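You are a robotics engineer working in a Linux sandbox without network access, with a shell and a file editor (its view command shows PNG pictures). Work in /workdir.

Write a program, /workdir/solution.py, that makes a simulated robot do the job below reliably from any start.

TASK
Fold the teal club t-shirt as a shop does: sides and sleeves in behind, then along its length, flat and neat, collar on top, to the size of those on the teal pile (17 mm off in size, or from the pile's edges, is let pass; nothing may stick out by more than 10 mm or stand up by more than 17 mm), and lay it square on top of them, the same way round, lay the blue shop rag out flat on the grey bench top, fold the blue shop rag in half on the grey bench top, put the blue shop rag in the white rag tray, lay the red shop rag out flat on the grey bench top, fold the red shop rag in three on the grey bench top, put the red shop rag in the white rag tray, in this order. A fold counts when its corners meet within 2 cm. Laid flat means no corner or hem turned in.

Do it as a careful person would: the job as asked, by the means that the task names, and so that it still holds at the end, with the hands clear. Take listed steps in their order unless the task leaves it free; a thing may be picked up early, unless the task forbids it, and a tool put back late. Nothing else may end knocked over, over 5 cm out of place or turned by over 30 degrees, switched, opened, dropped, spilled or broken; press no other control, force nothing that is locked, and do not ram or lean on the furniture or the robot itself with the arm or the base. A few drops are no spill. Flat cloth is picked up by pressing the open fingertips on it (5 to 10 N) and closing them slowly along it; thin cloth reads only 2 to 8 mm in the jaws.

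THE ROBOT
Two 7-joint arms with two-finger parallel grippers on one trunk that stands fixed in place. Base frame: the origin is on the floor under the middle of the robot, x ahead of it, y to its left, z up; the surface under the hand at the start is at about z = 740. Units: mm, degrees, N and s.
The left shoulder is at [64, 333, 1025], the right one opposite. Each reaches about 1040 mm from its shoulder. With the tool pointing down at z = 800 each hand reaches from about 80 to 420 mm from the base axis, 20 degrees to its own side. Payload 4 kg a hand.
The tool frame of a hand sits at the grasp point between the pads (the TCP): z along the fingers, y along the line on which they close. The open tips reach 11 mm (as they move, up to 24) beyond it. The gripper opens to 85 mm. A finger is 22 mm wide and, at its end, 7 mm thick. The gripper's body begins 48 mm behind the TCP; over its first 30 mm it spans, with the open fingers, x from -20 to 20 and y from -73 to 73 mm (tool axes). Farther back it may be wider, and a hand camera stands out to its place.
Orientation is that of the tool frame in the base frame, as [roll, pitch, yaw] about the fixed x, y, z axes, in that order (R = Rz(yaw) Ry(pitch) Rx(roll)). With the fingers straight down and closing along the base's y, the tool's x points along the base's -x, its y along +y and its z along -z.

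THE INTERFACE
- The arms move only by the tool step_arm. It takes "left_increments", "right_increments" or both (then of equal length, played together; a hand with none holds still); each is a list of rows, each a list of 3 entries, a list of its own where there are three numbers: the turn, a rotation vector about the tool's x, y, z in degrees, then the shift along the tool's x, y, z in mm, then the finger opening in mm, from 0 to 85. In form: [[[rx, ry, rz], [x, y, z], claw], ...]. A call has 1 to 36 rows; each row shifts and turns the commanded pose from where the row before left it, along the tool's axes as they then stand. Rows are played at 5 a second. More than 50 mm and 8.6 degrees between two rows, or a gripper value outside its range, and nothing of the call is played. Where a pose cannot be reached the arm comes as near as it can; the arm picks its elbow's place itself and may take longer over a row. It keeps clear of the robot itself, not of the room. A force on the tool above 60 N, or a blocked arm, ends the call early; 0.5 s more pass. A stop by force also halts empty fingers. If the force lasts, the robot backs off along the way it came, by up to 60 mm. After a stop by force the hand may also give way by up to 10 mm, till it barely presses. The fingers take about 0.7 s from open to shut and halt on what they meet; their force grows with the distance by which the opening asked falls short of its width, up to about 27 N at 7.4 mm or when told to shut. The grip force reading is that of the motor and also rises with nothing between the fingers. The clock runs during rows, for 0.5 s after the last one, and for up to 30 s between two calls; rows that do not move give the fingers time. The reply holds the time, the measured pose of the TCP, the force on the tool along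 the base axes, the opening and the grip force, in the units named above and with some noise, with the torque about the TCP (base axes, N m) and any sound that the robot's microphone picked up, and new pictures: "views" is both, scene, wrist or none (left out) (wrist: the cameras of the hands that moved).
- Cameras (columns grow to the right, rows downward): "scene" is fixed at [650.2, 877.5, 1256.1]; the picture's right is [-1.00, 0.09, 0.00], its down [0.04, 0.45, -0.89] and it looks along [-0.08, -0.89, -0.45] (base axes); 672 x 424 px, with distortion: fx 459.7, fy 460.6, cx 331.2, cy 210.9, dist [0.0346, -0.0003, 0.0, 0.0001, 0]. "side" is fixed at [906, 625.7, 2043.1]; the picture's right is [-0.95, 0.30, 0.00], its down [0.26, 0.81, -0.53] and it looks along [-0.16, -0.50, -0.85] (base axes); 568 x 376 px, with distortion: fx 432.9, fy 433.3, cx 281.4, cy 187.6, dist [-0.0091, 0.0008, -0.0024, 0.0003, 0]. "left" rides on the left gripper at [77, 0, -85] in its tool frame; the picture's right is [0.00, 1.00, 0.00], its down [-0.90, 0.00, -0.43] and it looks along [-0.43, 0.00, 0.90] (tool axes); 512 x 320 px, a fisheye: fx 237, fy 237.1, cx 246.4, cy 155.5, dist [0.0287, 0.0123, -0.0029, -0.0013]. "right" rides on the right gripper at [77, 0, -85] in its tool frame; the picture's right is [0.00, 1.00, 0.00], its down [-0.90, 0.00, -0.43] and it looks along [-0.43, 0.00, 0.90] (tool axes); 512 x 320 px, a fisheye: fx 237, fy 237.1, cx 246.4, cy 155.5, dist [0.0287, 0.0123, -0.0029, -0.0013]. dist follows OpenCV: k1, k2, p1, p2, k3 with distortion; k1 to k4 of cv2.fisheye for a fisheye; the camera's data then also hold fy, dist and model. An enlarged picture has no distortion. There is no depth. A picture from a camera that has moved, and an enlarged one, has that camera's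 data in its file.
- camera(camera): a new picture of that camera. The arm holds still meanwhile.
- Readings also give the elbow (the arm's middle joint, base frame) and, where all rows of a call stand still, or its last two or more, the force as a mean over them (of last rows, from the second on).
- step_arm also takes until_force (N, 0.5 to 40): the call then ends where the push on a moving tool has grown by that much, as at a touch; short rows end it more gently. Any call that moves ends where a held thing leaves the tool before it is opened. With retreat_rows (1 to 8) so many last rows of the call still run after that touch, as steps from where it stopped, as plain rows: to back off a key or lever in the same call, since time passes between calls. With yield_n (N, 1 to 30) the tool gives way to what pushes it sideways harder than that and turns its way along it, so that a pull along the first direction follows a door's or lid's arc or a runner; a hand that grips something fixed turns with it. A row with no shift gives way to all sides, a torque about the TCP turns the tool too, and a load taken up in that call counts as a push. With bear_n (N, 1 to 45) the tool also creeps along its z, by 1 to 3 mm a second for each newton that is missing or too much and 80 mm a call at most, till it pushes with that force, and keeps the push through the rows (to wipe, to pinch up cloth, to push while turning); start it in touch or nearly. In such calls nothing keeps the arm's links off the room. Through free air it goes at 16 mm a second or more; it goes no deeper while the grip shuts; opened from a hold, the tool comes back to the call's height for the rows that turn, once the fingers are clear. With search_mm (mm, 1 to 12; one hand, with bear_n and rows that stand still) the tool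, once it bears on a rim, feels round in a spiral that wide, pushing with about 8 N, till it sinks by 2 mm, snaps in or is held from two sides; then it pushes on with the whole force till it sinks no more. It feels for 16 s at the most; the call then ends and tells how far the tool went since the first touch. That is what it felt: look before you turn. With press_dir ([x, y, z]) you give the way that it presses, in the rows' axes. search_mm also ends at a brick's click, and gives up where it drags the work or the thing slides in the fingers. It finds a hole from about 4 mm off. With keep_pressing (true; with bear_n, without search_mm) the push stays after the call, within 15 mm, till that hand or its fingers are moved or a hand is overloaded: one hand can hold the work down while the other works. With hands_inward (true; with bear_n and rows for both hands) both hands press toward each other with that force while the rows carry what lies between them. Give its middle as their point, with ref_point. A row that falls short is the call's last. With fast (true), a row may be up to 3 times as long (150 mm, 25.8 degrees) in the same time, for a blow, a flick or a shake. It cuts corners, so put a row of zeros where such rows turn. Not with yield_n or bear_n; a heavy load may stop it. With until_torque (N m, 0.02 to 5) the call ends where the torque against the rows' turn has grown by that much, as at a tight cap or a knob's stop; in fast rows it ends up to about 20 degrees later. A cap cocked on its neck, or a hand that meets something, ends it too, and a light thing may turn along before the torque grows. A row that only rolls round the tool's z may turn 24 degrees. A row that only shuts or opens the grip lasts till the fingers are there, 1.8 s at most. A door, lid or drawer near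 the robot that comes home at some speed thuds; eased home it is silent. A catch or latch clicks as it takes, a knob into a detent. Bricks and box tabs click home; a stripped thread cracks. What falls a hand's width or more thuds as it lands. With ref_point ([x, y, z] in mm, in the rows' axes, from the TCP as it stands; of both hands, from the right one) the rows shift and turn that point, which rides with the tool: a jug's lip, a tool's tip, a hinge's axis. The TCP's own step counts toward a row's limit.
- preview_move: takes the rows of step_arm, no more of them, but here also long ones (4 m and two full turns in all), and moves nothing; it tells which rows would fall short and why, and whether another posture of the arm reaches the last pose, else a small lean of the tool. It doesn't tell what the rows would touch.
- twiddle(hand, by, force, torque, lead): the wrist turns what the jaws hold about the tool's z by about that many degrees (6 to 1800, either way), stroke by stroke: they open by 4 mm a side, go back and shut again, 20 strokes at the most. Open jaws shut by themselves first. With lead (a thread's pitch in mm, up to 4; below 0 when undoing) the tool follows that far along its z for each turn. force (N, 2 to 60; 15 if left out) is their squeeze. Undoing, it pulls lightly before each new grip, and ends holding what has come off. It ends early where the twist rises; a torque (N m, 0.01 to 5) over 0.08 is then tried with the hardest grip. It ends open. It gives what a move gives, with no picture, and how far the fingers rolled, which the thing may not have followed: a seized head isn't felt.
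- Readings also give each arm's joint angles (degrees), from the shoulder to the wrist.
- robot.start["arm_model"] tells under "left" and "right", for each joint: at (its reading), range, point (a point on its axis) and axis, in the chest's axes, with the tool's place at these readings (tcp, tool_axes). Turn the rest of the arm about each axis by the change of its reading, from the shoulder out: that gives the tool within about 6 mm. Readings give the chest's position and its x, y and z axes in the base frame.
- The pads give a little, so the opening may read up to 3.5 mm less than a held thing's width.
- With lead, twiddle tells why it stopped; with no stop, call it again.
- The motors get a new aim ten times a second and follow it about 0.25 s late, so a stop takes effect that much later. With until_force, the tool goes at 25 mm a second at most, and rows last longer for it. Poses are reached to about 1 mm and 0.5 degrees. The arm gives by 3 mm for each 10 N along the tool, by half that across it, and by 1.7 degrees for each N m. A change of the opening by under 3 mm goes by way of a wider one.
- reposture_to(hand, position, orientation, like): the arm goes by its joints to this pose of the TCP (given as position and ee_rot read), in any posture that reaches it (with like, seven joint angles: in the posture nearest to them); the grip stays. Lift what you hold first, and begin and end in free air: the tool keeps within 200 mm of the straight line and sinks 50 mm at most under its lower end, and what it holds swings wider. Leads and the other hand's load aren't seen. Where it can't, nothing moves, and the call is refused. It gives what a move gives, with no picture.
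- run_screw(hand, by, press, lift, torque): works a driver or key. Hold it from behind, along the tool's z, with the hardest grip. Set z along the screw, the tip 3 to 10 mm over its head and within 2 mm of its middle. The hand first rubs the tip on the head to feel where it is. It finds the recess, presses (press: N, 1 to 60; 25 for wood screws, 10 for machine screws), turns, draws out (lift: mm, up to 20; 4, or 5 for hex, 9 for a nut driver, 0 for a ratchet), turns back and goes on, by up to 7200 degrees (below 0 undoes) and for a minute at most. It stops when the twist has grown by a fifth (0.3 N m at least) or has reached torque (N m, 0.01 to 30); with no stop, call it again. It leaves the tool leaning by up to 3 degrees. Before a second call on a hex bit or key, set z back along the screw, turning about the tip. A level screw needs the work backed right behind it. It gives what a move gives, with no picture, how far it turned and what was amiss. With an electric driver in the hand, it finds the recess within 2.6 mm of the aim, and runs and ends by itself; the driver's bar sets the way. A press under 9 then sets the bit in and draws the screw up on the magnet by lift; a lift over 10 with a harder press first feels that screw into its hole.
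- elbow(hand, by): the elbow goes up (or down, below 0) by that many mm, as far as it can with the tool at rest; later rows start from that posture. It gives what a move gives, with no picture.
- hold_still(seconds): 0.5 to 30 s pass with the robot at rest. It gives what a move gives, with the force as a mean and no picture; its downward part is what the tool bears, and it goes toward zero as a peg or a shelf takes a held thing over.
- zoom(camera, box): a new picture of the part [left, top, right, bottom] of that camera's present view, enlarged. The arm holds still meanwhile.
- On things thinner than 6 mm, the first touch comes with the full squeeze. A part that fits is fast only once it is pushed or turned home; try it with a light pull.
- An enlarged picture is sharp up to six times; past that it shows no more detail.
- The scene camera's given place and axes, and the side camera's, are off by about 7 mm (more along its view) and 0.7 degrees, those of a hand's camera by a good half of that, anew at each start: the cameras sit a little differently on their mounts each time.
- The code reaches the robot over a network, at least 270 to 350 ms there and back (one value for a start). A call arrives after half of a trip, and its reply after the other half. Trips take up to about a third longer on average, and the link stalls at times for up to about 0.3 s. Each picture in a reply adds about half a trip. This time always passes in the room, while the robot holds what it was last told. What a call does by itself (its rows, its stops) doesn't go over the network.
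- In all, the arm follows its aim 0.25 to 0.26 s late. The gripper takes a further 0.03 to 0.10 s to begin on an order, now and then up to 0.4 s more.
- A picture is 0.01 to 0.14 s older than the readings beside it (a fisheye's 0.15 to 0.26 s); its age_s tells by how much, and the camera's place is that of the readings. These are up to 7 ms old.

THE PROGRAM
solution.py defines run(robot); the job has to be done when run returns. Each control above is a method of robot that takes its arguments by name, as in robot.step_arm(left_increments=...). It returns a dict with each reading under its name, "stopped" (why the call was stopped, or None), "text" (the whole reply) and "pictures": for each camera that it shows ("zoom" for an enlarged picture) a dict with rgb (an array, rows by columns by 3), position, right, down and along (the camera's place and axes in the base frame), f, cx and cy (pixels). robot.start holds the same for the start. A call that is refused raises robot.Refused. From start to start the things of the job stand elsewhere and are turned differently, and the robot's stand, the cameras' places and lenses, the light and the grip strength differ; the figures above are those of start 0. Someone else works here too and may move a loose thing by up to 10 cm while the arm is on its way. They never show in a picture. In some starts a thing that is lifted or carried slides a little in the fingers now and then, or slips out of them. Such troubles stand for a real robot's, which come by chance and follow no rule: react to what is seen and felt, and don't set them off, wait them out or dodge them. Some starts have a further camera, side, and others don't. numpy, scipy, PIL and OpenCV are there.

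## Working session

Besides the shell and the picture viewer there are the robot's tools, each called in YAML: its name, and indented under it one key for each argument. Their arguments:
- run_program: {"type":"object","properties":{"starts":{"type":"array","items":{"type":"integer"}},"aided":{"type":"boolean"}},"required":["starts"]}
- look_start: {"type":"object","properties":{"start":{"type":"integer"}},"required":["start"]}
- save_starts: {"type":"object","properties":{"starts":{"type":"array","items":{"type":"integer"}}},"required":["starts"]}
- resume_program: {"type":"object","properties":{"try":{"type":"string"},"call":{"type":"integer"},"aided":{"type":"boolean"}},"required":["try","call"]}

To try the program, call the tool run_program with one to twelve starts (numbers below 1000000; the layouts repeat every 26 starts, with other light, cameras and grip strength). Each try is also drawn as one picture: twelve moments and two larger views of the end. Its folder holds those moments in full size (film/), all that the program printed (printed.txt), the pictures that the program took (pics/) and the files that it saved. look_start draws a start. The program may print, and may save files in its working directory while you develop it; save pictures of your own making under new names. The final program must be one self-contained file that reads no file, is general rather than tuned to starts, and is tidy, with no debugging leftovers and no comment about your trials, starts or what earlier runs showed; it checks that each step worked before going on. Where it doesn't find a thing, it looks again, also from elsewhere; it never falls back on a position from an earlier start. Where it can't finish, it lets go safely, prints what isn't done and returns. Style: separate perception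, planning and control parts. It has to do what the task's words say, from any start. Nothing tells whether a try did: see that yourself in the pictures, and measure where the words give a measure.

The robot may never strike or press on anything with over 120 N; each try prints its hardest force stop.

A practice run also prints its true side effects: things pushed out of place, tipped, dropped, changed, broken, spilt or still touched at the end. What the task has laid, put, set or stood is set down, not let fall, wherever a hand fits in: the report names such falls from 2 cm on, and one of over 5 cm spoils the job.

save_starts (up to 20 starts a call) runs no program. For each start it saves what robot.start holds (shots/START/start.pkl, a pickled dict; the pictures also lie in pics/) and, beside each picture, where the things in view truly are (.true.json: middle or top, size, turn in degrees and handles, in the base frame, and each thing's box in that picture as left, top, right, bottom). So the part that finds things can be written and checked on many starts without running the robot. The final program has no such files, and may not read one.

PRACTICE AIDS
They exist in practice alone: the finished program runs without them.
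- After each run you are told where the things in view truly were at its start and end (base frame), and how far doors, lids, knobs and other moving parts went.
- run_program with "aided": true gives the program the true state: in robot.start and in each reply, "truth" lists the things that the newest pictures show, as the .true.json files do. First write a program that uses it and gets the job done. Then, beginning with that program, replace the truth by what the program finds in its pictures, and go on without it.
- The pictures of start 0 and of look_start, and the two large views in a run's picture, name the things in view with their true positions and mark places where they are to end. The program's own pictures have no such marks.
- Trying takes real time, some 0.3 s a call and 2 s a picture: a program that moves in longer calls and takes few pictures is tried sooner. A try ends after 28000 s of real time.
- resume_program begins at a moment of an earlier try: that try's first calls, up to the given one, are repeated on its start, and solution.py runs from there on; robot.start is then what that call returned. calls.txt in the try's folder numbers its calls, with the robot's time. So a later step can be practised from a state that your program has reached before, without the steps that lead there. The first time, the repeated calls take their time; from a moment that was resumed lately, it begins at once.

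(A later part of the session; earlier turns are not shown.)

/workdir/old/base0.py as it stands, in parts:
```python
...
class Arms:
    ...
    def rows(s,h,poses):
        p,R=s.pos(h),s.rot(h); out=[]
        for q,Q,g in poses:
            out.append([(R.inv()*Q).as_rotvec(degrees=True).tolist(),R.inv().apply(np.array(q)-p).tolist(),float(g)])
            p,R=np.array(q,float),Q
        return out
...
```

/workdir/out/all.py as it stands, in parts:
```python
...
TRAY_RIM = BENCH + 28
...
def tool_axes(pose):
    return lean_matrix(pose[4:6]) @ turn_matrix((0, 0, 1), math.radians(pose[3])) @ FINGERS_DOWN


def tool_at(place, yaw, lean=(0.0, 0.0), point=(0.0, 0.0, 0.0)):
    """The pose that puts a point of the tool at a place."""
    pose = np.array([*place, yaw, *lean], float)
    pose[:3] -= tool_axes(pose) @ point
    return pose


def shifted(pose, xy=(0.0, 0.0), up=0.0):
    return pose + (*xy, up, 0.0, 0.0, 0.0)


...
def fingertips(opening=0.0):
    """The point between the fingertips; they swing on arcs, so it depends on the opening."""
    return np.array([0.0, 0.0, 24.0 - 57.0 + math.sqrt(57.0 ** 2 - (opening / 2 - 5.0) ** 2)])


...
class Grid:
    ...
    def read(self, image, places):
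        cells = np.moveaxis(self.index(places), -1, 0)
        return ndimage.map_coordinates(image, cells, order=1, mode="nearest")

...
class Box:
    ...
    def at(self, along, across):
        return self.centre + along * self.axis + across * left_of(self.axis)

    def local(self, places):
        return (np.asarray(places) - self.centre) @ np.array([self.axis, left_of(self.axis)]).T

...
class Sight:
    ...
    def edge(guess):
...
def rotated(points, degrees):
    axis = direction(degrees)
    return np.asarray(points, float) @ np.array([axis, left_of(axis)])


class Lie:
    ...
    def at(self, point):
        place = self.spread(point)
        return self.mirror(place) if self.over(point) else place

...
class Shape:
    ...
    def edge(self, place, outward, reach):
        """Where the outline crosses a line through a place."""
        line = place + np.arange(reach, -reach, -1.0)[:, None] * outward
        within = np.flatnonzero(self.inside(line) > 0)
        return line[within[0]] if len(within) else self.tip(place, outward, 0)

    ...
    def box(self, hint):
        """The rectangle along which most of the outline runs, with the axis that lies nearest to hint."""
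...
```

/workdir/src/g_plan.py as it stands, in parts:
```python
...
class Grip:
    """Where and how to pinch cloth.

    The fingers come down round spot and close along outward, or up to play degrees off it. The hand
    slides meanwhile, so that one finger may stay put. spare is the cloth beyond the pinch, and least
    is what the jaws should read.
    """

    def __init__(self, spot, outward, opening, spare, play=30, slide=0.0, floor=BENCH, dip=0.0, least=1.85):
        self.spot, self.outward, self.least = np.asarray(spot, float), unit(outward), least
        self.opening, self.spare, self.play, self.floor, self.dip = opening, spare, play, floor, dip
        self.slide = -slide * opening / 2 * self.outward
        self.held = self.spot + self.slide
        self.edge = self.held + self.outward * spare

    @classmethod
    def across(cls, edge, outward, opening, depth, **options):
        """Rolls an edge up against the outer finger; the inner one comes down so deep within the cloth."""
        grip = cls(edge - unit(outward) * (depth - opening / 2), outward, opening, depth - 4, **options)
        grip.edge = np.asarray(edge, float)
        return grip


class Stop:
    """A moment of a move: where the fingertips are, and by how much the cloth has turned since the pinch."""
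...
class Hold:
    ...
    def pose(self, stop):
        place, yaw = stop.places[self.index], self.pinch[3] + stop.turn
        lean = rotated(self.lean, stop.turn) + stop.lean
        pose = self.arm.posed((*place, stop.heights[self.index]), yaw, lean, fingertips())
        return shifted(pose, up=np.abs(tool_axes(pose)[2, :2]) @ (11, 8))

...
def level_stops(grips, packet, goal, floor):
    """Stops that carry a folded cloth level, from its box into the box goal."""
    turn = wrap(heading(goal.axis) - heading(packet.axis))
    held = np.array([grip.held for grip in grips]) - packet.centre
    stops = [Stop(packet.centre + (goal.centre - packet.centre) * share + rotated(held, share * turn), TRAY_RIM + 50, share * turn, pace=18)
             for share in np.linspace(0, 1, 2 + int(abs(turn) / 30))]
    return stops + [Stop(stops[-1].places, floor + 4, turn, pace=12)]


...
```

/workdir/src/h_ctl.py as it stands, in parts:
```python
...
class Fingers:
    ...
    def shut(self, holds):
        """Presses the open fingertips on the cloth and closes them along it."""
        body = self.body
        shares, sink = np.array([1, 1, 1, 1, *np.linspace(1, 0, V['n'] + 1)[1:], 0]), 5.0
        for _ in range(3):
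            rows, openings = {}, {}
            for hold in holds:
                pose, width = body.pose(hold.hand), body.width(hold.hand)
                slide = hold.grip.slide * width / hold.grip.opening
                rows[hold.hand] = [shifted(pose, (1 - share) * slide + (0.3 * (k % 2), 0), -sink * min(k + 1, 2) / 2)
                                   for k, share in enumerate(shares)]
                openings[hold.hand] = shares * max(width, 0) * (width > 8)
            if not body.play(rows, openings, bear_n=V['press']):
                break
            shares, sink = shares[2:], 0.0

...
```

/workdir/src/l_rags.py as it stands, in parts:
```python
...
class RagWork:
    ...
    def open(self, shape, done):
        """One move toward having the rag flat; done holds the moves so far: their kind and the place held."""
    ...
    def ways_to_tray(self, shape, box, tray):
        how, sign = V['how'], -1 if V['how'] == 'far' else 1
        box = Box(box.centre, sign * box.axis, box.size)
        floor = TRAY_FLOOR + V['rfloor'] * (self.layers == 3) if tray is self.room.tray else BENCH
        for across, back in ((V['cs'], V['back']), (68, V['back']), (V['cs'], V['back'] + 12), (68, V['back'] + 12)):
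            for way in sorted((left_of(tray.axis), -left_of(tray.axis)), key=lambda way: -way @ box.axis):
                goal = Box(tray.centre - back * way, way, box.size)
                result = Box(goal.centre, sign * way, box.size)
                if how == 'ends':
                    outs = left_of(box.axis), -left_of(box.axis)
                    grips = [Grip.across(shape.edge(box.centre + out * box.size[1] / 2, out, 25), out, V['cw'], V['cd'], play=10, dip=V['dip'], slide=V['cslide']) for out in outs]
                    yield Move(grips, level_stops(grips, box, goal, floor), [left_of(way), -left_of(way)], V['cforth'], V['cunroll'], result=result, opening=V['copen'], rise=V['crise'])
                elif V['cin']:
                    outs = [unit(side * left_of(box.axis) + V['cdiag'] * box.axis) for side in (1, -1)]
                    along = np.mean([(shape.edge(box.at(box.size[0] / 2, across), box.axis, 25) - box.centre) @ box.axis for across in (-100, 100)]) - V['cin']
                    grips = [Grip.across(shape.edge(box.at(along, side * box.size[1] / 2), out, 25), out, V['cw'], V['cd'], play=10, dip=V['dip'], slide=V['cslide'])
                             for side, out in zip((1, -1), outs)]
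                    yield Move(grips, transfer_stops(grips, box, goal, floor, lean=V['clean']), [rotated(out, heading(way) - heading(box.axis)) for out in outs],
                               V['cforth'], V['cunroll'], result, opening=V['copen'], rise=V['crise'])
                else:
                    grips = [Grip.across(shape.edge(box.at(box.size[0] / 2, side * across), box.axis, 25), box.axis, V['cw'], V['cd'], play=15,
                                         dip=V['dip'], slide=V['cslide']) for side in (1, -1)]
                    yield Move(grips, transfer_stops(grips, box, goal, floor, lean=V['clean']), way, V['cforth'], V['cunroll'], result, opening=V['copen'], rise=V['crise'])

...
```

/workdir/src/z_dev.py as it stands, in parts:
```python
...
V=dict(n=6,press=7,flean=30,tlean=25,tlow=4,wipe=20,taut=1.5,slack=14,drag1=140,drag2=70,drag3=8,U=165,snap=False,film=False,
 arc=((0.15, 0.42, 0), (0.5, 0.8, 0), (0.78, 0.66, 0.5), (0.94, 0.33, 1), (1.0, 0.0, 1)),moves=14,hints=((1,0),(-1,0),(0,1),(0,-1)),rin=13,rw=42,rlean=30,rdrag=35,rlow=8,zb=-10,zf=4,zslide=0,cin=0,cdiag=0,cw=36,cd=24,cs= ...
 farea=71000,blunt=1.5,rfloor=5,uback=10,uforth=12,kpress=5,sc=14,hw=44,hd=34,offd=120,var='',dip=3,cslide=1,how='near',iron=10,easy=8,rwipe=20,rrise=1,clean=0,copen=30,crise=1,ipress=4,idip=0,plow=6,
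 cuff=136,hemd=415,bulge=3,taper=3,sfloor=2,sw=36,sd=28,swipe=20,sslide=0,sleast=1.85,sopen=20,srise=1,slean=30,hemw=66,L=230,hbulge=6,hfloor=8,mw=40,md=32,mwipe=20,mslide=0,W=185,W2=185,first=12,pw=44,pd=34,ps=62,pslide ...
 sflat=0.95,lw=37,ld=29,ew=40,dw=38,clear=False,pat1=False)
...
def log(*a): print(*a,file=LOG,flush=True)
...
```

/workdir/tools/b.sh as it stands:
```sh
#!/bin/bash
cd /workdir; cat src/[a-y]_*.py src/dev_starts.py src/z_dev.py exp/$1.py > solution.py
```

```bash
cd /workdir; ls runs/028_start8; cat tools/mont.py; grep -v '  #' runs/028_start8/log.txt | cut -c1-200; python3 - <<'E'
import cv2,glob,numpy as np
def sheet(fs,k,w):
    ims=[cv2.imread(f) for f in fs];ims=[cv2.resize(i,(w,int(w*i.shape[0]/i.shape[1]))) for i in ims];H=max(i.shape[0] for i in ims)
    ims=[np.pad(i,((0,H-i.shape[0]),(0,0),(0,0))) for i in ims]
    while len(ims)%k: ims.append(ims[0]*0)
    return np.vstack([np.hstack(ims[i:i+k]) for i in range(0,len(ims),k)])
d='runs/028_start8/'
cv2.imwrite('out/c.png',np.vstack([sheet(sorted(glob.glob(d+'f*.jpg')),4,450),sheet(sorted(glob.glob(d+'w*.jpg')),6,300)]))
E
```

```text
calls.txt
f01.jpg
f02.jpg
f03.jpg
f04.jpg
f05.jpg
f06.jpg
f07.jpg
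film
film.png
log.txt
o01.jpg
o02.jpg
o03.jpg
pics
printed.txt
s01.pkl
s02.pkl
s03.pkl
solution.py
w01.jpg
w02.jpg
w03.jpg
w04.jpg
w05.jpg
w06.jpg
w07.jpg
import sys,cv2,numpy as np
# mont.py out cols scale files...
out,cols,sc=sys.argv[1],int(sys.argv[2]),float(sys.argv[3])
ims=[]
for f in sys.argv[4:]:
    im=cv2.imread(f); im=cv2.resize(im,None,fx=sc,fy=sc,interpolation=cv2.INTER_AREA if sc<1 else cv2.INTER_CUBIC)
    cv2.putText(im,f.split('/')[-1][:-4],(4,14),0,0.5,(0,255,255),1); ims.append(im)
H=max(i.shape[0] for i in ims);W=max(i.shape[1] for i in ims)
rows=(len(ims)+cols-1)//cols
M=np.zeros((rows*H,cols*W,3),np.uint8)
for k,i in enumerate(ims): M[k//cols*H:k//cols*H+i.shape[0],k%cols*W:k%cols*W+i.shape[1]]=i
cv2.imwrite(out,M)
KEYS ['stopped', 'text', 't', 'left_position', 'left_ee_rot', 'left_force', 'left_ft_torque', 'left_width', 'left_gripper_force', 'left_joint angles', 'left_elbow', 'right_position', 'right_ee_rot', '
SPEC {'n': 3, 'how': 'ends', 'cw': 44, 'cd': 34, 'cslide': 0, 'dip': 0, 'cunroll': False, 'cforth': 20, 'copen': 20, 'crise': 2, 'snap': 1, 'film': 1}
LOOK 1 blue t 192.5 area 75803 views 2 [[634.0, 279.0, 741.0], [370.0, 248.0, 743.0], [390.0, -24.0, 741.0], [662.0, 3.0, 748.0]] None open 1.0 top 753.0
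VAR F3
PLAN fold the blue rag #3 l [566. 254.] [96. -0.  0.] -> [395. 238.] [96. 18.  6.] r [590.   7.] [276.   0.  -0.] -> [419.  -9.] [276.  30.   3.]
PINCHED 2.4 2.4
LAID 2.4 2.4
LOOK 2 blue t 214.6 area 27693 views 2 [[434.0, 264.0, 741.0], [338.0, 236.0, 741.0], [381.0, -25.0, 741.0], [481.0, -5.0, 748.0]] None open 0.38 top 772.0
BOX [411.1 116.5] -170.3 [ 99.4 277.8]
VAR T3.0
PLAN put the blue rag in the tray #10 r [435. -21.] [190.  -0.   0.] -> [581.   7.] [205.   0.   0.] l [388. 252.] [190.   0.  -0.] -> [475. 238.] [205.   0.   0.]
PINCHED 9.1 2.2
LAID 7.6 3.8
LOOK 3 blue t 247.8 area 36105 views 2 [[519.0, 257.0, 741.0], [386.0, 132.0, 741.0], [584.0, -50.0, 741.0], [629.0, 16.0, 752.0]] None open 0.5 top 760.0
BOX [516.3  90.7] -144.2 [140.3 270.5]
```

View /workdir/out/c.png

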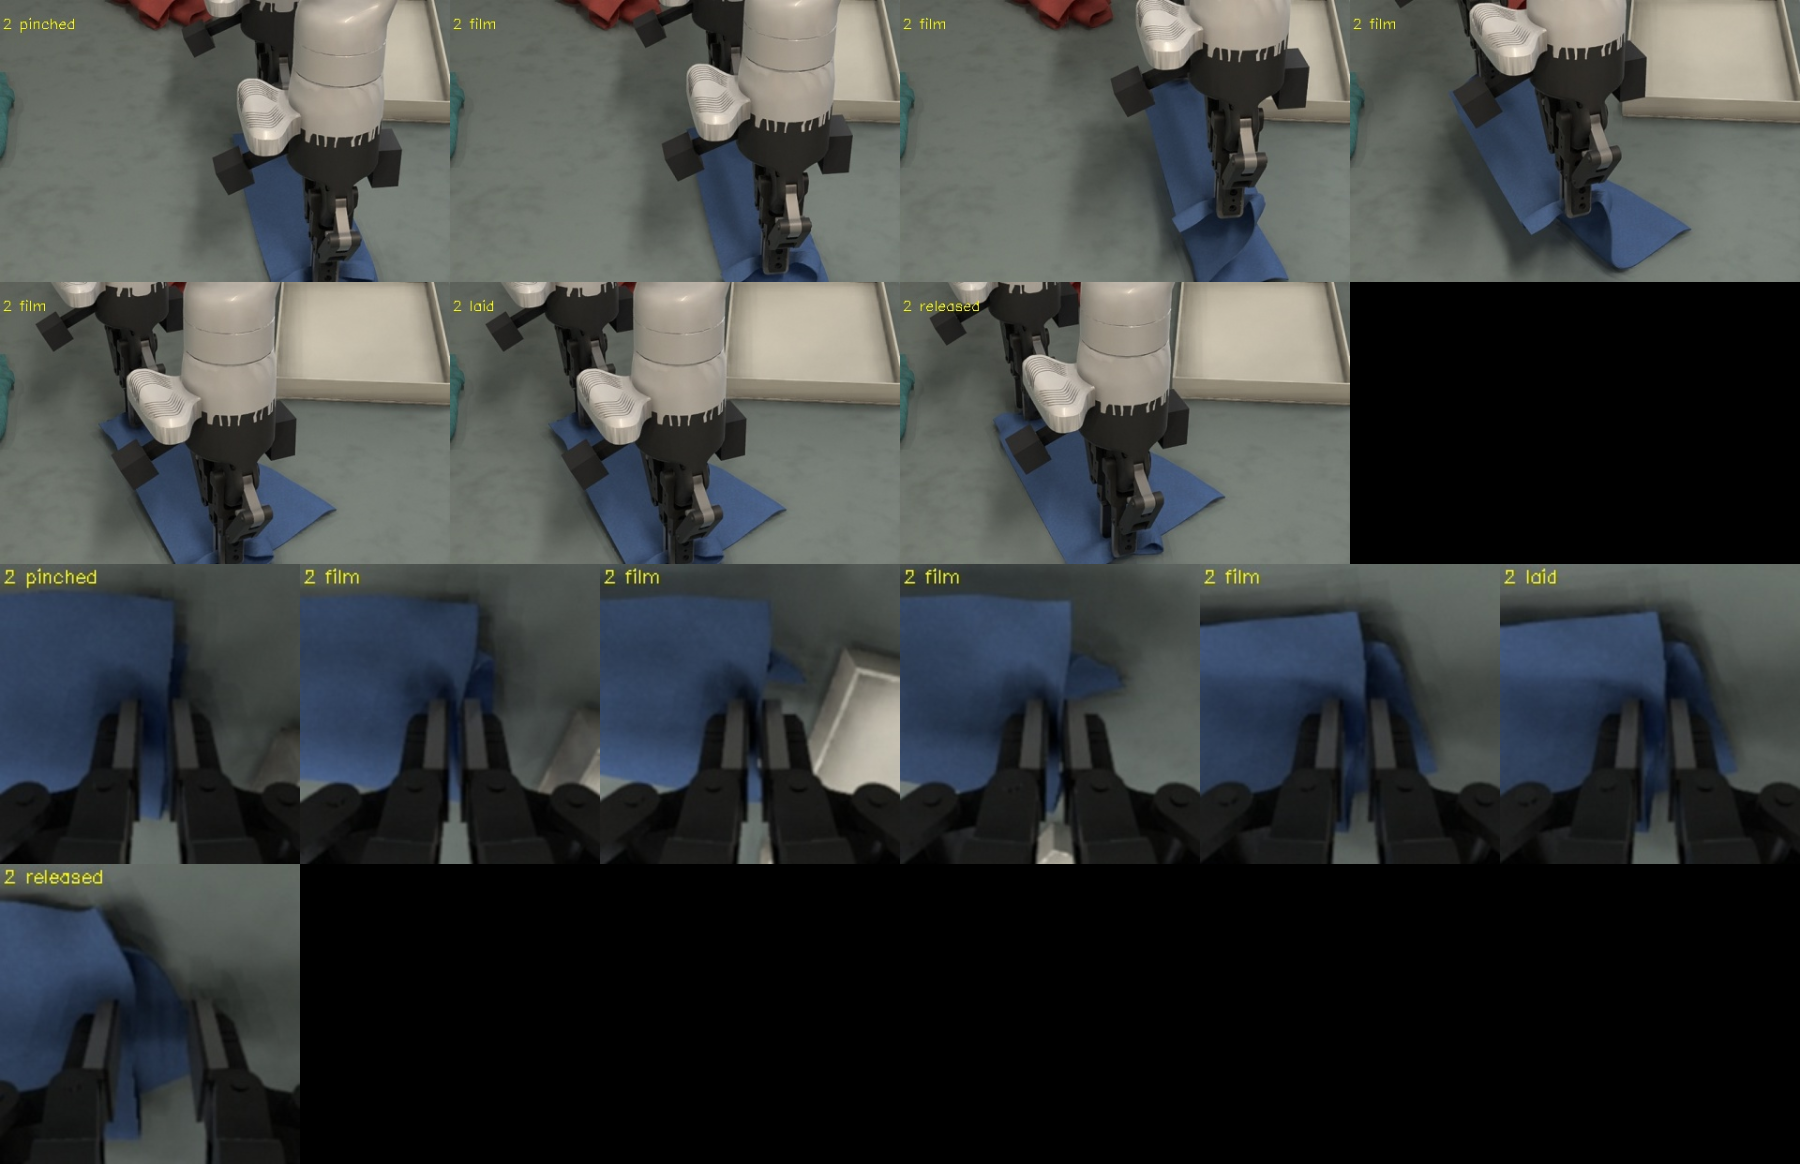

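```bash
cd /workdir; cat >> exp/spec.txt <<'E'
dict(n=2,hints=((-1,0),),cin=9,cw=44,cd=34,cslide=0,dip=0,cunroll=False,cforth=20,copen=20,crise=2,snap=1)
dict(n=3,hints=((-1,0),),how='near',cs=108,cw=40,cd=28,cslide=1,dip=5,cunroll=False,cforth=14,copen=22,crise=3,clean=25,snap=1,zb=-5)
dict(n=3,hints=((-1,0),),how='ends',cw=44,cd=34,cslide=1,dip=4.5,cunroll=False,cforth=20,copen=20,crise=2,snap=1)
E
cat > tools/snaps.py <<'E'
import cv2,glob,sys,numpy as np
def sheet(fs,k,w):
    ims=[cv2.imread(f) for f in fs];ims=[cv2.resize(i,(w,int(w*i.shape[0]/i.shape[1]))) for i in ims];H=max(i.shape[0] for i in ims)
    ims=[np.pad(np.clip(i*1.4,0,255).astype(np.uint8),((0,H-i.shape[0]),(0,0),(0,0))) for i in ims]
    while len(ims)%k: ims.append(ims[0]*0)
    return np.vstack([np.hstack(ims[i:i+k]) for i in range(0,len(ims),k)])
R=[]
for r in sys.argv[1:]:
    d=glob.glob(f'runs/{r}_*/')[0]
    for pat,k,w in(('f*.jpg',5,360),('w*.jpg',9,200)):
        fs=sorted(glob.glob(d+pat))
        if fs: R.append(sheet(fs,k,w))
cv2.imwrite('out/d.png',np.vstack(R))
E
```

```text
(no output)
```

resume_program:
  try: "026_start8"
  call: 72
  aided: true

```text
start 8: the program ran to its end; ended at 237 s after 17 calls; force stops 0; side effects: none; picture: runs/029_start8/film.png
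truly, at the start (base frame, mm): teal club t-shirt middle [430.0, 137.0, 772.0], its own corners (two of the hem, then the upper outer ends) [[428.0, 216.0, 741.0], [434.0, 144.0, 741.0], [330.0, 91.0, 741.0], [509.0, 189.0, 741.0]], the middle of its top edge [405.0, 54.0, 745.0], 21% lying open; blue shop rag middle [636.0, 497.0, 765.0], its own corners [[679.0, 426.0, 741.0], [665.0, 538.0, 741.0], [529.0, 528.0, 786.0], [575.0, 391.0, 750.0]], 27% lying open; grey bench top top [610.0, 90.0, 740.0], turned -90.0 degrees; white rag tray top [328.0, -214.0, 744.0], turned 87.0 degrees; red shop rag middle [587.0, -344.0, 761.0], its own corners [[575.0, -344.0, 741.0], [520.0, -306.0, 761.0], [517.0, -348.0, 768.0], [706.0, -402.0, 752.0]], 22% lying open; white rag tray middle [328.0, -214.0, 754.0], turned 87.0 degrees
truly, at the end (base frame, mm): teal club t-shirt middle [817.0, 67.0, 754.0], its own corners (two of the hem, then the upper outer ends) [[801.0, 102.0, 748.0], [759.0, -142.0, 742.0], [823.0, -85.0, 757.0], [853.0, 268.0, 741.0]], the middle of its top edge [896.0, 40.0, 742.0], 40% lying open; blue shop rag middle [595.0, 138.0, 742.0], its own corners [[515.0, 268.0, 741.0], [518.0, 266.0, 743.0], [553.0, -8.0, 746.0], [550.0, -6.0, 741.0]], 51% lying open; grey bench top top [610.0, 90.0, 740.0], turned -90.0 degrees; white rag tray top [328.0, -214.0, 744.0], turned 87.0 degrees; red shop rag middle [587.0, -344.0, 761.0], its own corners [[575.0, -344.0, 741.0], [520.0, -306.0, 761.0], [517.0, -348.0, 768.0], [706.0, -402.0, 752.0]], 22% lying open; folded club t-shirt middle [465.0, 477.0, 771.0], turned -90.0 degrees; folded club t-shirt middle [476.0, 479.0, 750.0], turned -93.0 degrees; white rag tray middle [328.0, -214.0, 754.0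], turned 87.0 degrees
{'n': 2, 'hints': ((-1, 0),), 'cin': 9, 'cw': 44, 'cd': 34, 'cslide': 0, 'dip': 0, 'cunroll': False, 'cforth': 20, 'copen': 20, 'crise': 2, 'snap': 1}
fold [2.8 3.2] [136.9 276.4] 217.5
TROUBLE the fingers are empty
```

resume_program:
  try: "026_start8"
  call: 72
  aided: true

```text
start 8: the program ran to its end; ended at 255 s after 25 calls; force stops 0; side effects: none; picture: runs/030_start8/film.png
truly, at the start (base frame, mm): teal club t-shirt middle [430.0, 137.0, 772.0], its own corners (two of the hem, then the upper outer ends) [[428.0, 216.0, 741.0], [434.0, 144.0, 741.0], [330.0, 91.0, 741.0], [509.0, 189.0, 741.0]], the middle of its top edge [405.0, 54.0, 745.0], 21% lying open; blue shop rag middle [636.0, 497.0, 765.0], its own corners [[679.0, 426.0, 741.0], [665.0, 538.0, 741.0], [529.0, 528.0, 786.0], [575.0, 391.0, 750.0]], 27% lying open; grey bench top top [610.0, 90.0, 740.0], turned -90.0 degrees; white rag tray top [328.0, -214.0, 744.0], turned 87.0 degrees; red shop rag middle [587.0, -344.0, 761.0], its own corners [[575.0, -344.0, 741.0], [520.0, -306.0, 761.0], [517.0, -348.0, 768.0], [706.0, -402.0, 752.0]], 22% lying open; white rag tray middle [328.0, -214.0, 754.0], turned 87.0 degrees
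truly, at the end (base frame, mm): teal club t-shirt middle [817.0, 67.0, 754.0], its own corners (two of the hem, then the upper outer ends) [[801.0, 102.0, 748.0], [759.0, -142.0, 742.0], [823.0, -85.0, 757.0], [853.0, 268.0, 741.0]], the middle of its top edge [896.0, 40.0, 742.0], 40% lying open; blue shop rag middle [503.0, 125.0, 747.0], its own corners [[505.0, 236.0, 749.0], [426.0, 228.0, 744.0], [524.0, -22.0, 741.0], [541.0, 97.0, 741.0]], 33% lying open; grey bench top top [610.0, 90.0, 740.0], turned -90.0 degrees; white rag tray top [328.0, -214.0, 744.0], turned 87.0 degrees; red shop rag middle [587.0, -344.0, 761.0], its own corners [[575.0, -344.0, 741.0], [520.0, -306.0, 761.0], [517.0, -348.0, 768.0], [706.0, -402.0, 752.0]], 22% lying open; white rag tray middle [328.0, -214.0, 754.0], turned 87.0 degrees
{'n': 3, 'hints': ((-1, 0),), 'how': 'near', 'cs': 108, 'cw': 40, 'cd': 28, 'cslide': 1, 'dip': 5, 'cunroll': False, 'cforth': 14, 'copen': 22, 'crise': 3, 'clean': 25, 'snap': 1, 'zb': -5}
fold [ 5.1  6.3 10.7  5.1] [103.  277.5] 220.8
T 0 [ 10.9   8.4 108.3  26. ] [ 85.5 275.6] h 29.0 254.3
```

resume_program:
  try: "026_start8"
  call: 72
  aided: true

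```text
start 8: the program ran to its end; ended at 240 s after 20 calls; force stops 0; side effects: none; picture: runs/031_start8/film.png
truly, at the start (base frame, mm): teal club t-shirt middle [430.0, 137.0, 772.0], its own corners (two of the hem, then the upper outer ends) [[428.0, 216.0, 741.0], [434.0, 144.0, 741.0], [330.0, 91.0, 741.0], [509.0, 189.0, 741.0]], the middle of its top edge [405.0, 54.0, 745.0], 21% lying open; blue shop rag middle [636.0, 497.0, 765.0], its own corners [[679.0, 426.0, 741.0], [665.0, 538.0, 741.0], [529.0, 528.0, 786.0], [575.0, 391.0, 750.0]], 27% lying open; grey bench top top [610.0, 90.0, 740.0], turned -90.0 degrees; white rag tray top [328.0, -214.0, 744.0], turned 87.0 degrees; red shop rag middle [587.0, -344.0, 761.0], its own corners [[575.0, -344.0, 741.0], [520.0, -306.0, 761.0], [517.0, -348.0, 768.0], [706.0, -402.0, 752.0]], 22% lying open; white rag tray middle [328.0, -214.0, 754.0], turned 87.0 degrees
truly, at the end (base frame, mm): teal club t-shirt middle [817.0, 67.0, 754.0], its own corners (two of the hem, then the upper outer ends) [[801.0, 102.0, 748.0], [759.0, -142.0, 742.0], [823.0, -85.0, 757.0], [853.0, 268.0, 741.0]], the middle of its top edge [896.0, 40.0, 742.0], 40% lying open; blue shop rag middle [516.0, 96.0, 745.0], its own corners [[469.0, 227.0, 741.0], [437.0, 205.0, 762.0], [544.0, -15.0, 771.0], [606.0, -14.0, 742.0]], 38% lying open; grey bench top top [610.0, 90.0, 740.0], turned -90.0 degrees; white rag tray top [328.0, -214.0, 744.0], turned 87.0 degrees; red shop rag middle [587.0, -344.0, 761.0], its own corners [[575.0, -344.0, 741.0], [520.0, -306.0, 761.0], [517.0, -348.0, 768.0], [706.0, -402.0, 752.0]], 22% lying open; white rag tray middle [328.0, -214.0, 754.0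], turned 87.0 degrees
{'n': 3, 'hints': ((-1, 0),), 'how': 'ends', 'cw': 44, 'cd': 34, 'cslide': 1, 'dip': 4.5, 'cunroll': False, 'cforth': 20, 'copen': 20, 'crise': 2, 'snap': 1}
fold [ 8.1 12.9  7.2  4.5] [ 86.1 277.6] 216.9
T 0 [37.3 29.7 21.  32.3] [100.1 277.7] h 31.0 238.6
```

```bash
cd /workdir; grep -h "PINCHED\|LAID" runs/029_*/log.txt runs/03[01]_*/log.txt | tr '\n' ' '
```

```text
PINCHED 2.4 2.4 LAID 2.4 2.4 PINCHED 7.1 6.6 PINCHED 2.4 6.8 LAID 2.4 2.1 PINCHED 6.4 7.3 LAID 3.8 2.4 PINCHED 2.4 6.8 LAID 2.4 2.1 PINCHED 3.6 3.9 LAID 3.6 3.7 
```

```bash
cd /workdir; python3 tools/snaps.py 029 030 031; python3 tools/t_rc.py 2 030:8:2 030:8:3 031:8:2 031:8:3; python3 - <<'E'
import cv2,numpy as np
a,b=cv2.imread('out/c.png'),cv2.imread('out/d.png');W=max(a.shape[1],b.shape[1])
cv2.imwrite('out/c.png',np.vstack([np.pad(x,((0,2),(0,W-x.shape[1]),(0,0))) for x in(a,b)]))
E
tail -12 runs/029_start8/log.txt | cut -c1-260; grep -A8 "PLAN put" runs/030_start8/log.txt | cut -c1-260
```

```text
  #12 zoom left  t 
LOOK 2 blue t 217.5 area 38366 views 3 [[519.0, 267.0, 741.0], [518.0, 264.0, 741.0], [542.0, -10.0, 744.0], [544.0, -8.0, 741.0]] None open 0.52 top 751.0
BOX [595.1 132.5] 5.5 [136.9 276.4]
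VAR T2.0
PLAN put the blue rag in the tray #12 l [641. 279.] [185.   0.  -0.] -> [530. 240.] [200.   0.   0.] r [667.   2.] [185.  -0.   0.] -> [606.  36.] [200.   0.   0.]
  #13 step_arm 16  t 223.6 l [641 267 770] F[0.4 0.  1.1] w44.9 q[ -9  58 -30] r [665  13 770] F[-0.4  0.7 -0.1] w43.9 q[31 70  7]
  #14 step_arm 11 {'bear_n': 7} t 232.4 l [642 265 769] F[ 0.3 -1.2  6.1] w7.1 q[ -9  58 -30] r [666  18 767] F[0.1 3.1 7. ] w6.6 q[31 70  6]
PINCHED 7.1 6.6
  #15 camera left  t 
  #16 step_arm 36  t 234.6 l [620 248 814] F[ 0.4 -0.1  1.5] w3.3 q[ -8  52 -31] r [642  26 815] F[-0.1  1.   2.9] w0.0 q[34 64  7] stopped in row 5 (right hand): the held thing left the tool; the commanded pose is now the measured one
TROUBLE the fingers are empty
  #17 step_arm 4  t 236.6 l [620 249 857] F[ 0.2  1.  -1.1] w34.0 q[ -8  49 -32] r [640  26 856] F[ 0.3 -0.9 -1.7] w34.2 q[34 62  7]
PLAN put the blue rag in the tray #12 l [647. 244.] [96. -5. -1.] -> [498. 227.] [111. -23.  -9.] r [676.  30.] [96. -7. 14.] -> [581.  28.] [111. -13.  -2.]
  #13 step_arm 25  t 228.6 l [640 244 772] F[ 0.1  1.2 -0.4] w40.1 q[ -8  63 -37] r [672  22 773] F[ 0.6  0.2 -0.1] w40.4 q[25 72  8]
  #14 step_arm 11 {'bear_n': 7} t 231.6 l [622 242 767] F[ 1.8 -0.9  5.8] w6.4 q[ -9  61 -36] r [653  23 768] F[1.9 0.9 6.5] w0.1 q[26 68  8]
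AGAIN [('right', 0.1)]
  #15 step_arm 1  t 232.6 r [650  22 782] F[ 0.4 -0.7 -0.6] w0.1 q[26 67  8]
  #16 step_arm 4  t 234.2 r [671  23 773] F[-0.3 -0.2  0.7] w47.8 q[25 72  8]
  #17 step_arm 11 {'bear_n': 7} t 237.2 r [649  23 770] F[1.2 0.5 8.9] w7.3 q[26 68  8]
PINCHED 6.4 7.3
  #18 camera left  t 
```

View /workdir/out/c.png

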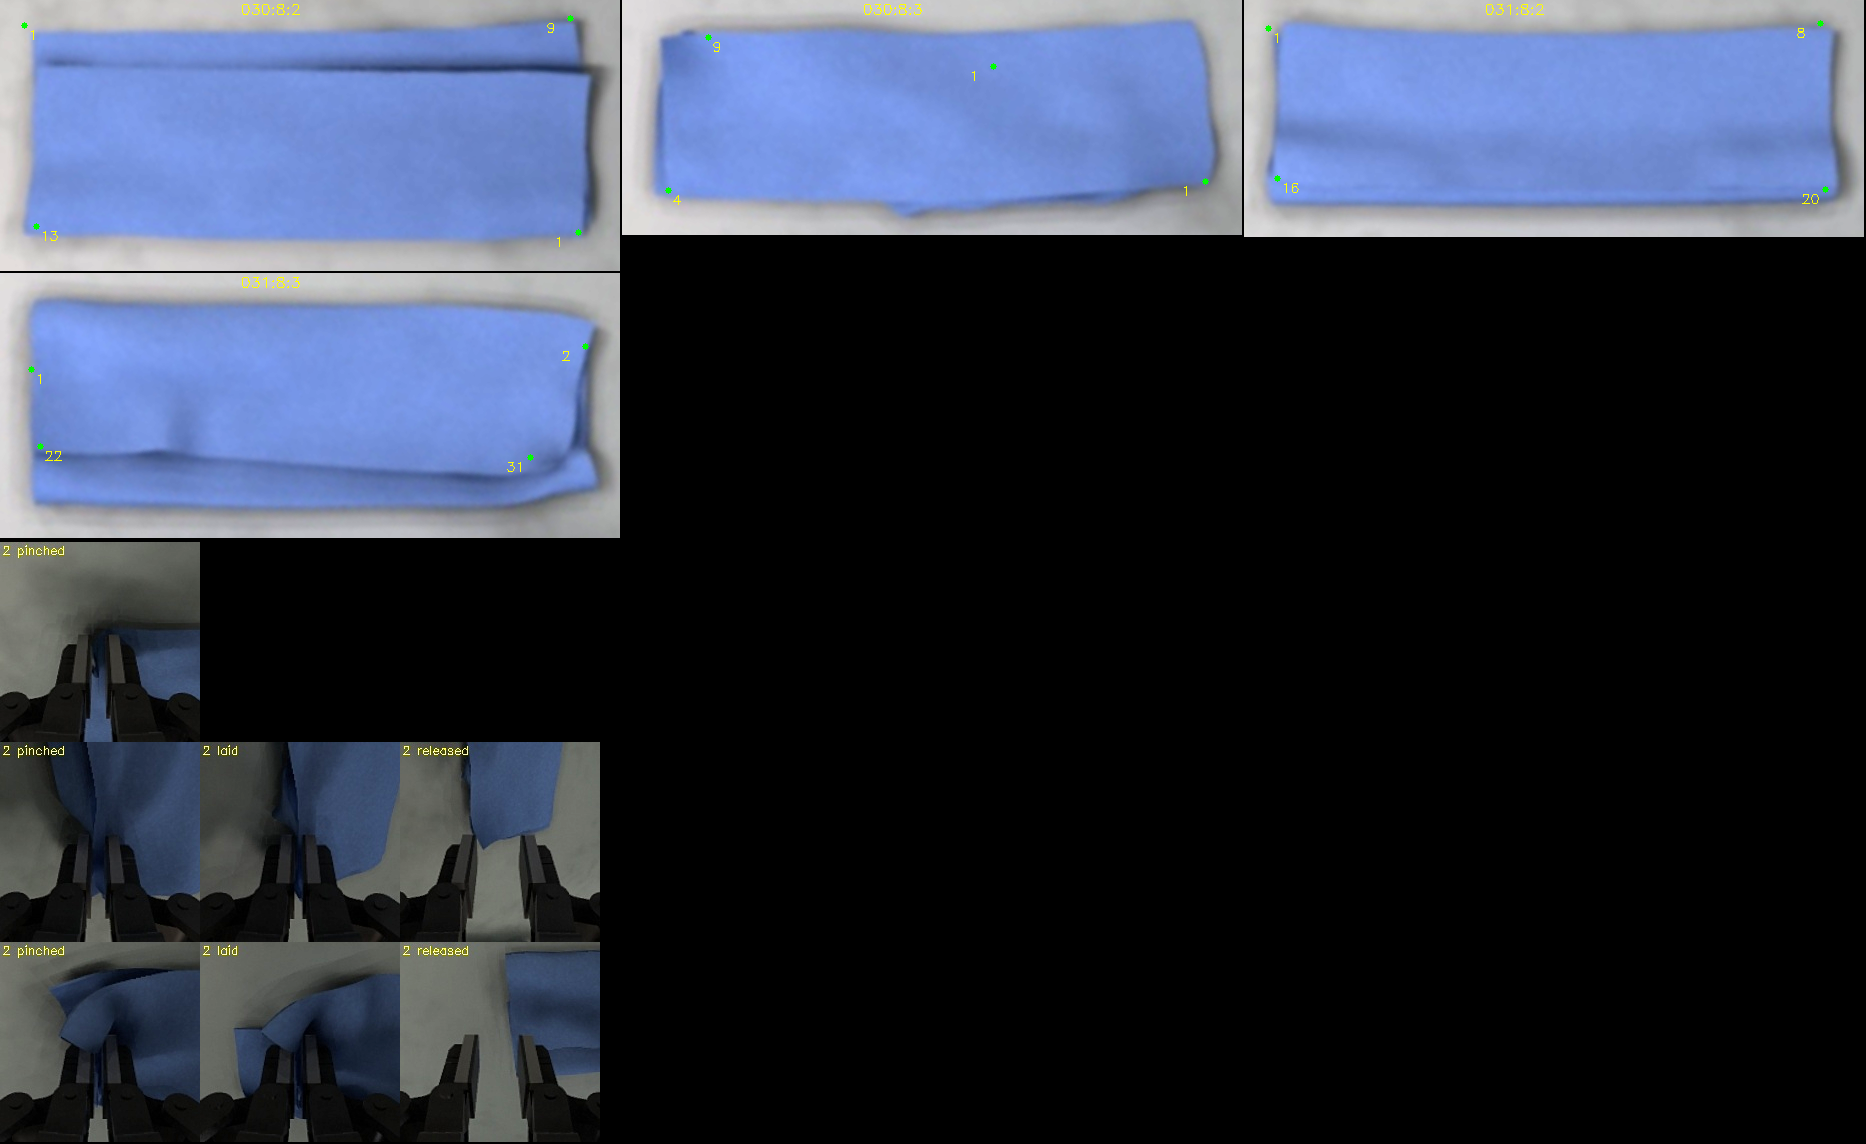

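```bash
cd /workdir; python3 - <<'E'
p='src/g_plan.py';s=open(p).read()
s=s.replace("""    stops = [Stop(packet.centre + (goal.centre - packet.centre) * share + rotated(held, share * turn), TRAY_RIM + 50, share * turn, pace=18)
             for share in np.linspace(0, 1, 2 + int(abs(turn) / 30))]
    return stops + [Stop(stops[-1].places, floor + 4, turn, pace=12)]""","""    hang = packet.size[0] / 2 - packet.local(grips[0].held)[0]
    way = goal.centre + V['cdrag'] * goal.axis - packet.centre
    stops = [Stop(packet.centre + way * share + rotated(held, share * turn), TRAY_RIM + hang + 15, share * turn, pace=18)
             for share in np.linspace(0, 1, 2 + int(abs(turn) / 30))]
    ends = goal.centre + rotated(held, turn)
    return stops + [Stop(ends + back * V['cdrag'] * goal.axis, floor + V['tlow'] + up * hang, turn, pace=10)
                    for back, up in ((1, 1), (0.6, 0.65), (0.25, 0.25), (0, 0))]""")
s=s.replace("dip=0.0, least=1.85):","dip=0.0, least=1.85, stack=0.0):\n        self.stack = stack\n        dip = dip or self.tilt(opening)")
s=s.replace("""    @classmethod
    def across(""","""    def tilt(self, opening):
        \"\"\"The angle at which the outer finger reaches the bench while the inner one stands on the cloth.\"\"\"
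        return min(math.degrees(math.atan2(self.stack, opening + 7)), 11.0)

    @classmethod
    def across(""")
open(p,'w').write(s)
p='src/h_ctl.py';s=open(p).read()
s=s.replace("""                rows[hold.hand] = [shifted(pose, (1 - share) * slide + (0.3 * (k % 2), 0), -sink * min(k + 1, 2) / 2)
                                   for k, share in enumerate(shares)]""","""                tip, grip = pose[:3] + tool_axes(pose) @ fingertips(), hold.grip
                tilted = [tool_at(tip, pose[3], pose[4:] - (grip.tilt(share * width) - grip.tilt(width)) * grip.outward, fingertips())
                          for share in shares]
                rows[hold.hand] = [shifted(tilted[k], (1 - share) * slide + (0.3 * (k % 2), 0), -sink * min(k + 1, 2) / 2)
                                   for k, share in enumerate(shares)]""")
open(p,'w').write(s)
p='src/l_rags.py';s=open(p).read()
s=s.replace("dip=V['dip'], slide=V['cslide']","dip=V['dip'], slide=V['cslide'], stack=V['stack']")
s=s.replace("shape.edge(box.centre + out * box.size[1] / 2, out, 25)","shape.edge(box.at(V['coff'], 0) + out * box.size[1] / 2, out, 25)")
open(p,'w').write(s)
p='src/z_dev.py';s=open(p).read()
s=s.replace("cin=0,cdiag=0,","cin=0,cdiag=0,stack=0,cdrag=0,coff=0,")
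open(p,'w').write(s)
E
cat >> exp/spec.txt <<'E'
dict(n=2,hints=((-1,0),),how='near',cs=115,cw=44,cd=34,cslide=1,dip=0,stack=2.6,cunroll=False,cforth=18,copen=20,crise=4,clean=25,snap=1,tlow=7,drag3=20)
dict(n=3,hints=((-1,0),),how='ends',cw=44,cd=34,cslide=1,dip=4.5,cunroll=False,cforth=20,copen=20,crise=2,cdrag=50,coff=-6)
dict(n=2,hints=((-1,0),),how='ends',cw=44,cd=34,cslide=1,dip=3.2,cunroll=False,cforth=20,copen=20,crise=2,cdrag=120,coff=-44,snap=1)
E
tools/b.sh e22
```

```text
(no output)
```

resume_program:
  try: "026_start8"
  call: 72
  aided: true

```text
start 8: the program ran to its end; ended at 254 s after 23 calls; force stops 0; side effects: none; picture: runs/032_start8/film.png
truly, at the start (base frame, mm): teal club t-shirt middle [430.0, 137.0, 772.0], its own corners (two of the hem, then the upper outer ends) [[428.0, 216.0, 741.0], [434.0, 144.0, 741.0], [330.0, 91.0, 741.0], [509.0, 189.0, 741.0]], the middle of its top edge [405.0, 54.0, 745.0], 21% lying open; blue shop rag middle [636.0, 497.0, 765.0], its own corners [[679.0, 426.0, 741.0], [665.0, 538.0, 741.0], [529.0, 528.0, 786.0], [575.0, 391.0, 750.0]], 27% lying open; grey bench top top [610.0, 90.0, 740.0], turned -90.0 degrees; white rag tray top [328.0, -214.0, 744.0], turned 87.0 degrees; red shop rag middle [587.0, -344.0, 761.0], its own corners [[575.0, -344.0, 741.0], [520.0, -306.0, 761.0], [517.0, -348.0, 768.0], [706.0, -402.0, 752.0]], 22% lying open; white rag tray middle [328.0, -214.0, 754.0], turned 87.0 degrees
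truly, at the end (base frame, mm): teal club t-shirt middle [817.0, 67.0, 754.0], its own corners (two of the hem, then the upper outer ends) [[801.0, 102.0, 748.0], [759.0, -142.0, 742.0], [823.0, -85.0, 757.0], [853.0, 268.0, 741.0]], the middle of its top edge [896.0, 40.0, 742.0], 40% lying open; blue shop rag middle [498.0, 120.0, 744.0], its own corners [[417.0, 241.0, 741.0], [400.0, 227.0, 741.0], [497.0, -29.0, 754.0], [527.0, -2.0, 746.0]], 47% lying open; grey bench top top [610.0, 90.0, 740.0], turned -90.0 degrees; white rag tray top [328.0, -214.0, 744.0], turned 87.0 degrees; red shop rag middle [587.0, -344.0, 761.0], its own corners [[575.0, -344.0, 741.0], [520.0, -306.0, 761.0], [517.0, -348.0, 768.0], [706.0, -402.0, 752.0]], 22% lying open; white rag tray middle [328.0, -214.0, 754.0], turned 87.0 degrees
{'n': 2, 'hints': ((-1, 0),), 'how': 'near', 'cs': 115, 'cw': 44, 'cd': 34, 'cslide': 1, 'dip': 0, 'stack': 2.6, 'cunroll': False, 'cforth': 18, 'copen': 20, 'crise': 4, 'clean': 25, 'snap': 1, 'tlow': 7, 'drag3': 20}
fold [2.2 4.1] [137.  276.2] 223.9
T 0 [40.4 22. ] [121.2 278.5] h 22.0 253.2
```

resume_program:
  try: "026_start8"
  call: 72
  aided: true

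```text
start 8: the program ran to its end; ended at 286 s after 31 calls; force stops 0; side effects: none; picture: runs/033_start8/film.png
truly, at the start (base frame, mm): teal club t-shirt middle [430.0, 137.0, 772.0], its own corners (two of the hem, then the upper outer ends) [[428.0, 216.0, 741.0], [434.0, 144.0, 741.0], [330.0, 91.0, 741.0], [509.0, 189.0, 741.0]], the middle of its top edge [405.0, 54.0, 745.0], 21% lying open; blue shop rag middle [636.0, 497.0, 765.0], its own corners [[679.0, 426.0, 741.0], [665.0, 538.0, 741.0], [529.0, 528.0, 786.0], [575.0, 391.0, 750.0]], 27% lying open; grey bench top top [610.0, 90.0, 740.0], turned -90.0 degrees; white rag tray top [328.0, -214.0, 744.0], turned 87.0 degrees; red shop rag middle [587.0, -344.0, 761.0], its own corners [[575.0, -344.0, 741.0], [520.0, -306.0, 761.0], [517.0, -348.0, 768.0], [706.0, -402.0, 752.0]], 22% lying open; white rag tray middle [328.0, -214.0, 754.0], turned 87.0 degrees
truly, at the end (base frame, mm): teal club t-shirt middle [817.0, 67.0, 754.0], its own corners (two of the hem, then the upper outer ends) [[801.0, 102.0, 748.0], [759.0, -142.0, 742.0], [823.0, -85.0, 757.0], [853.0, 268.0, 741.0]], the middle of its top edge [896.0, 40.0, 742.0], 40% lying open; blue shop rag middle [517.0, 128.0, 745.0], its own corners [[478.0, 282.0, 741.0], [399.0, 209.0, 750.0], [537.0, -27.0, 745.0], [656.0, 81.0, 747.0]], 54% lying open; grey bench top top [610.0, 90.0, 740.0], turned -90.0 degrees; white rag tray top [328.0, -214.0, 744.0], turned 87.0 degrees; red shop rag middle [587.0, -344.0, 761.0], its own corners [[575.0, -344.0, 741.0], [520.0, -306.0, 761.0], [517.0, -348.0, 768.0], [706.0, -402.0, 752.0]], 22% lying open; white rag tray middle [328.0, -214.0, 754.0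], turned 87.0 degrees
{'n': 3, 'hints': ((-1, 0),), 'how': 'ends', 'cw': 44, 'cd': 34, 'cslide': 1, 'dip': 4.5, 'cunroll': False, 'cforth': 20, 'copen': 20, 'crise': 2, 'cdrag': 50, 'coff': -6}
fold [ 7.9 10.2 10.5  3.5] [ 88.3 281.7] 218.4
T 0 [ 3.6 13.1 13.8  2.9] [113.4 280.1] h 20.0 239.0
T 1 [ 5.4 17.2 15.7  7.2] [122.8 278.5] h 23.0 260.2
T 2 [ 9.2 31.2  7.4 11.9] [148.7 269. ] h 25.0 284.5
```

resume_program:
  try: "026_start8"
  call: 72
  aided: true

```text
start 8: the program ran to its end; ended at 298 s after 38 calls; force stops 0; side effects: none; picture: runs/034_start8/film.png
truly, at the start (base frame, mm): teal club t-shirt middle [430.0, 137.0, 772.0], its own corners (two of the hem, then the upper outer ends) [[428.0, 216.0, 741.0], [434.0, 144.0, 741.0], [330.0, 91.0, 741.0], [509.0, 189.0, 741.0]], the middle of its top edge [405.0, 54.0, 745.0], 21% lying open; blue shop rag middle [636.0, 497.0, 765.0], its own corners [[679.0, 426.0, 741.0], [665.0, 538.0, 741.0], [529.0, 528.0, 786.0], [575.0, 391.0, 750.0]], 27% lying open; grey bench top top [610.0, 90.0, 740.0], turned -90.0 degrees; white rag tray top [328.0, -214.0, 744.0], turned 87.0 degrees; red shop rag middle [587.0, -344.0, 761.0], its own corners [[575.0, -344.0, 741.0], [520.0, -306.0, 761.0], [517.0, -348.0, 768.0], [706.0, -402.0, 752.0]], 22% lying open; white rag tray middle [328.0, -214.0, 754.0], turned 87.0 degrees
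truly, at the end (base frame, mm): teal club t-shirt middle [817.0, 67.0, 754.0], its own corners (two of the hem, then the upper outer ends) [[801.0, 102.0, 748.0], [759.0, -142.0, 742.0], [823.0, -85.0, 757.0], [853.0, 268.0, 741.0]], the middle of its top edge [896.0, 40.0, 742.0], 40% lying open; blue shop rag middle [512.0, 118.0, 745.0], its own corners [[415.0, 205.0, 750.0], [397.0, 216.0, 741.0], [494.0, -28.0, 760.0], [513.0, -20.0, 741.0]], 50% lying open; grey bench top top [610.0, 90.0, 740.0], turned -90.0 degrees; white rag tray top [328.0, -214.0, 744.0], turned 87.0 degrees; red shop rag middle [587.0, -344.0, 761.0], its own corners [[575.0, -344.0, 741.0], [520.0, -306.0, 761.0], [517.0, -348.0, 768.0], [706.0, -402.0, 752.0]], 22% lying open; white rag tray middle [328.0, -214.0, 754.0], turned 87.0 degrees
{'n': 2, 'hints': ((-1, 0),), 'how': 'ends', 'cw': 44, 'cd': 34, 'cslide': 1, 'dip': 3.2, 'cunroll': False, 'cforth': 20, 'copen': 20, 'crise': 2, 'cdrag': 120, 'coff': -44, 'snap': 1}
fold [8.1 2.2] [135.8 276.6] 222.4
T 0 [10.3 10. ] [137.3 266.4] h 20.0 247.9
T 1 [16.3 16.1] [137.  265.8] h 21.0 272.7
T 2 [20.6 21.1] [138.3 268.8] h 22.0 297.4
```

```bash
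cd /workdir; cat > tools/ex.sh <<'E'
#!/bin/bash
cd /workdir; A=""; for r in "$@"; do grep -h "PINCHED\|LAID\|AGAIN" runs/${r}_*/log.txt | tr '\n' ' '; echo; s=$(ls -d runs/${r}_* | sed 's/.*start//'); for f in runs/${r}_*/s*.pkl; do n=$(basename $f .pkl | tr -d s | sed 's/^0//'); [ $n -gt 1 ] && A="$A $r:$s:$n"; done; done
python3 tools/t_rc.py 1.5 $A; rm -f out/d.png; python3 tools/snaps.py "$@" 2>/dev/null
python3 - <<'F'
import cv2,numpy as np
I=[i for i in(cv2.imread('out/c.png'),cv2.imread('out/d.png')) if i is not None];W=max(a.shape[1] for a in I)
cv2.imwrite('out/c.png',np.vstack([np.pad(x,((0,2),(0,W-x.shape[1]),(0,0))) for x in I]))
F
E
chmod +x tools/ex.sh; python3 - <<'E'
p='/workdir/tools/snaps.py';s=open(p).read()
s=s.replace("""R=[]
for r in sys.argv[1:]:
    d=glob.glob(f'runs/{r}_*/')[0]
    for pat,k,w in(('f*.jpg',5,360),('w*.jpg',9,200)):
        fs=sorted(glob.glob(d+pat))
        if fs: R.append(sheet(fs,k,w))
""","""R=[]
for pat,k,w in(('f*.jpg',5,360),('w*.jpg',9,200)):
    fs=[f for r in sys.argv[1:] for f in sorted(glob.glob(f'runs/{r}_*/'+pat))]
    if fs: R.append(sheet(fs,k,w))
""");open(p,'w').write(s)
E
tools/ex.sh 032 033 034
```

```text
PINCHED 2.4 2.4 LAID 2.4 2.4 PINCHED 13.5 13.0 LAID 13.5 13.0 
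PINCHED 2.4 7.2 LAID 2.4 2.1 PINCHED 8.9 4.3 LAID 2.7 3.5 PINCHED 3.3 4.4 LAID 3.3 3.2 PINCHED 8.0 3.0 LAID 4.6 3.0 
PINCHED 8.0 2.4 LAID 2.6 2.4 PINCHED 3.3 2.7 LAID 2.7 2.7 PINCHED 3.9 3.0 LAID 3.9 3.0 PINCHED 4.6 3.7 LAID 4.6 3.7 
```

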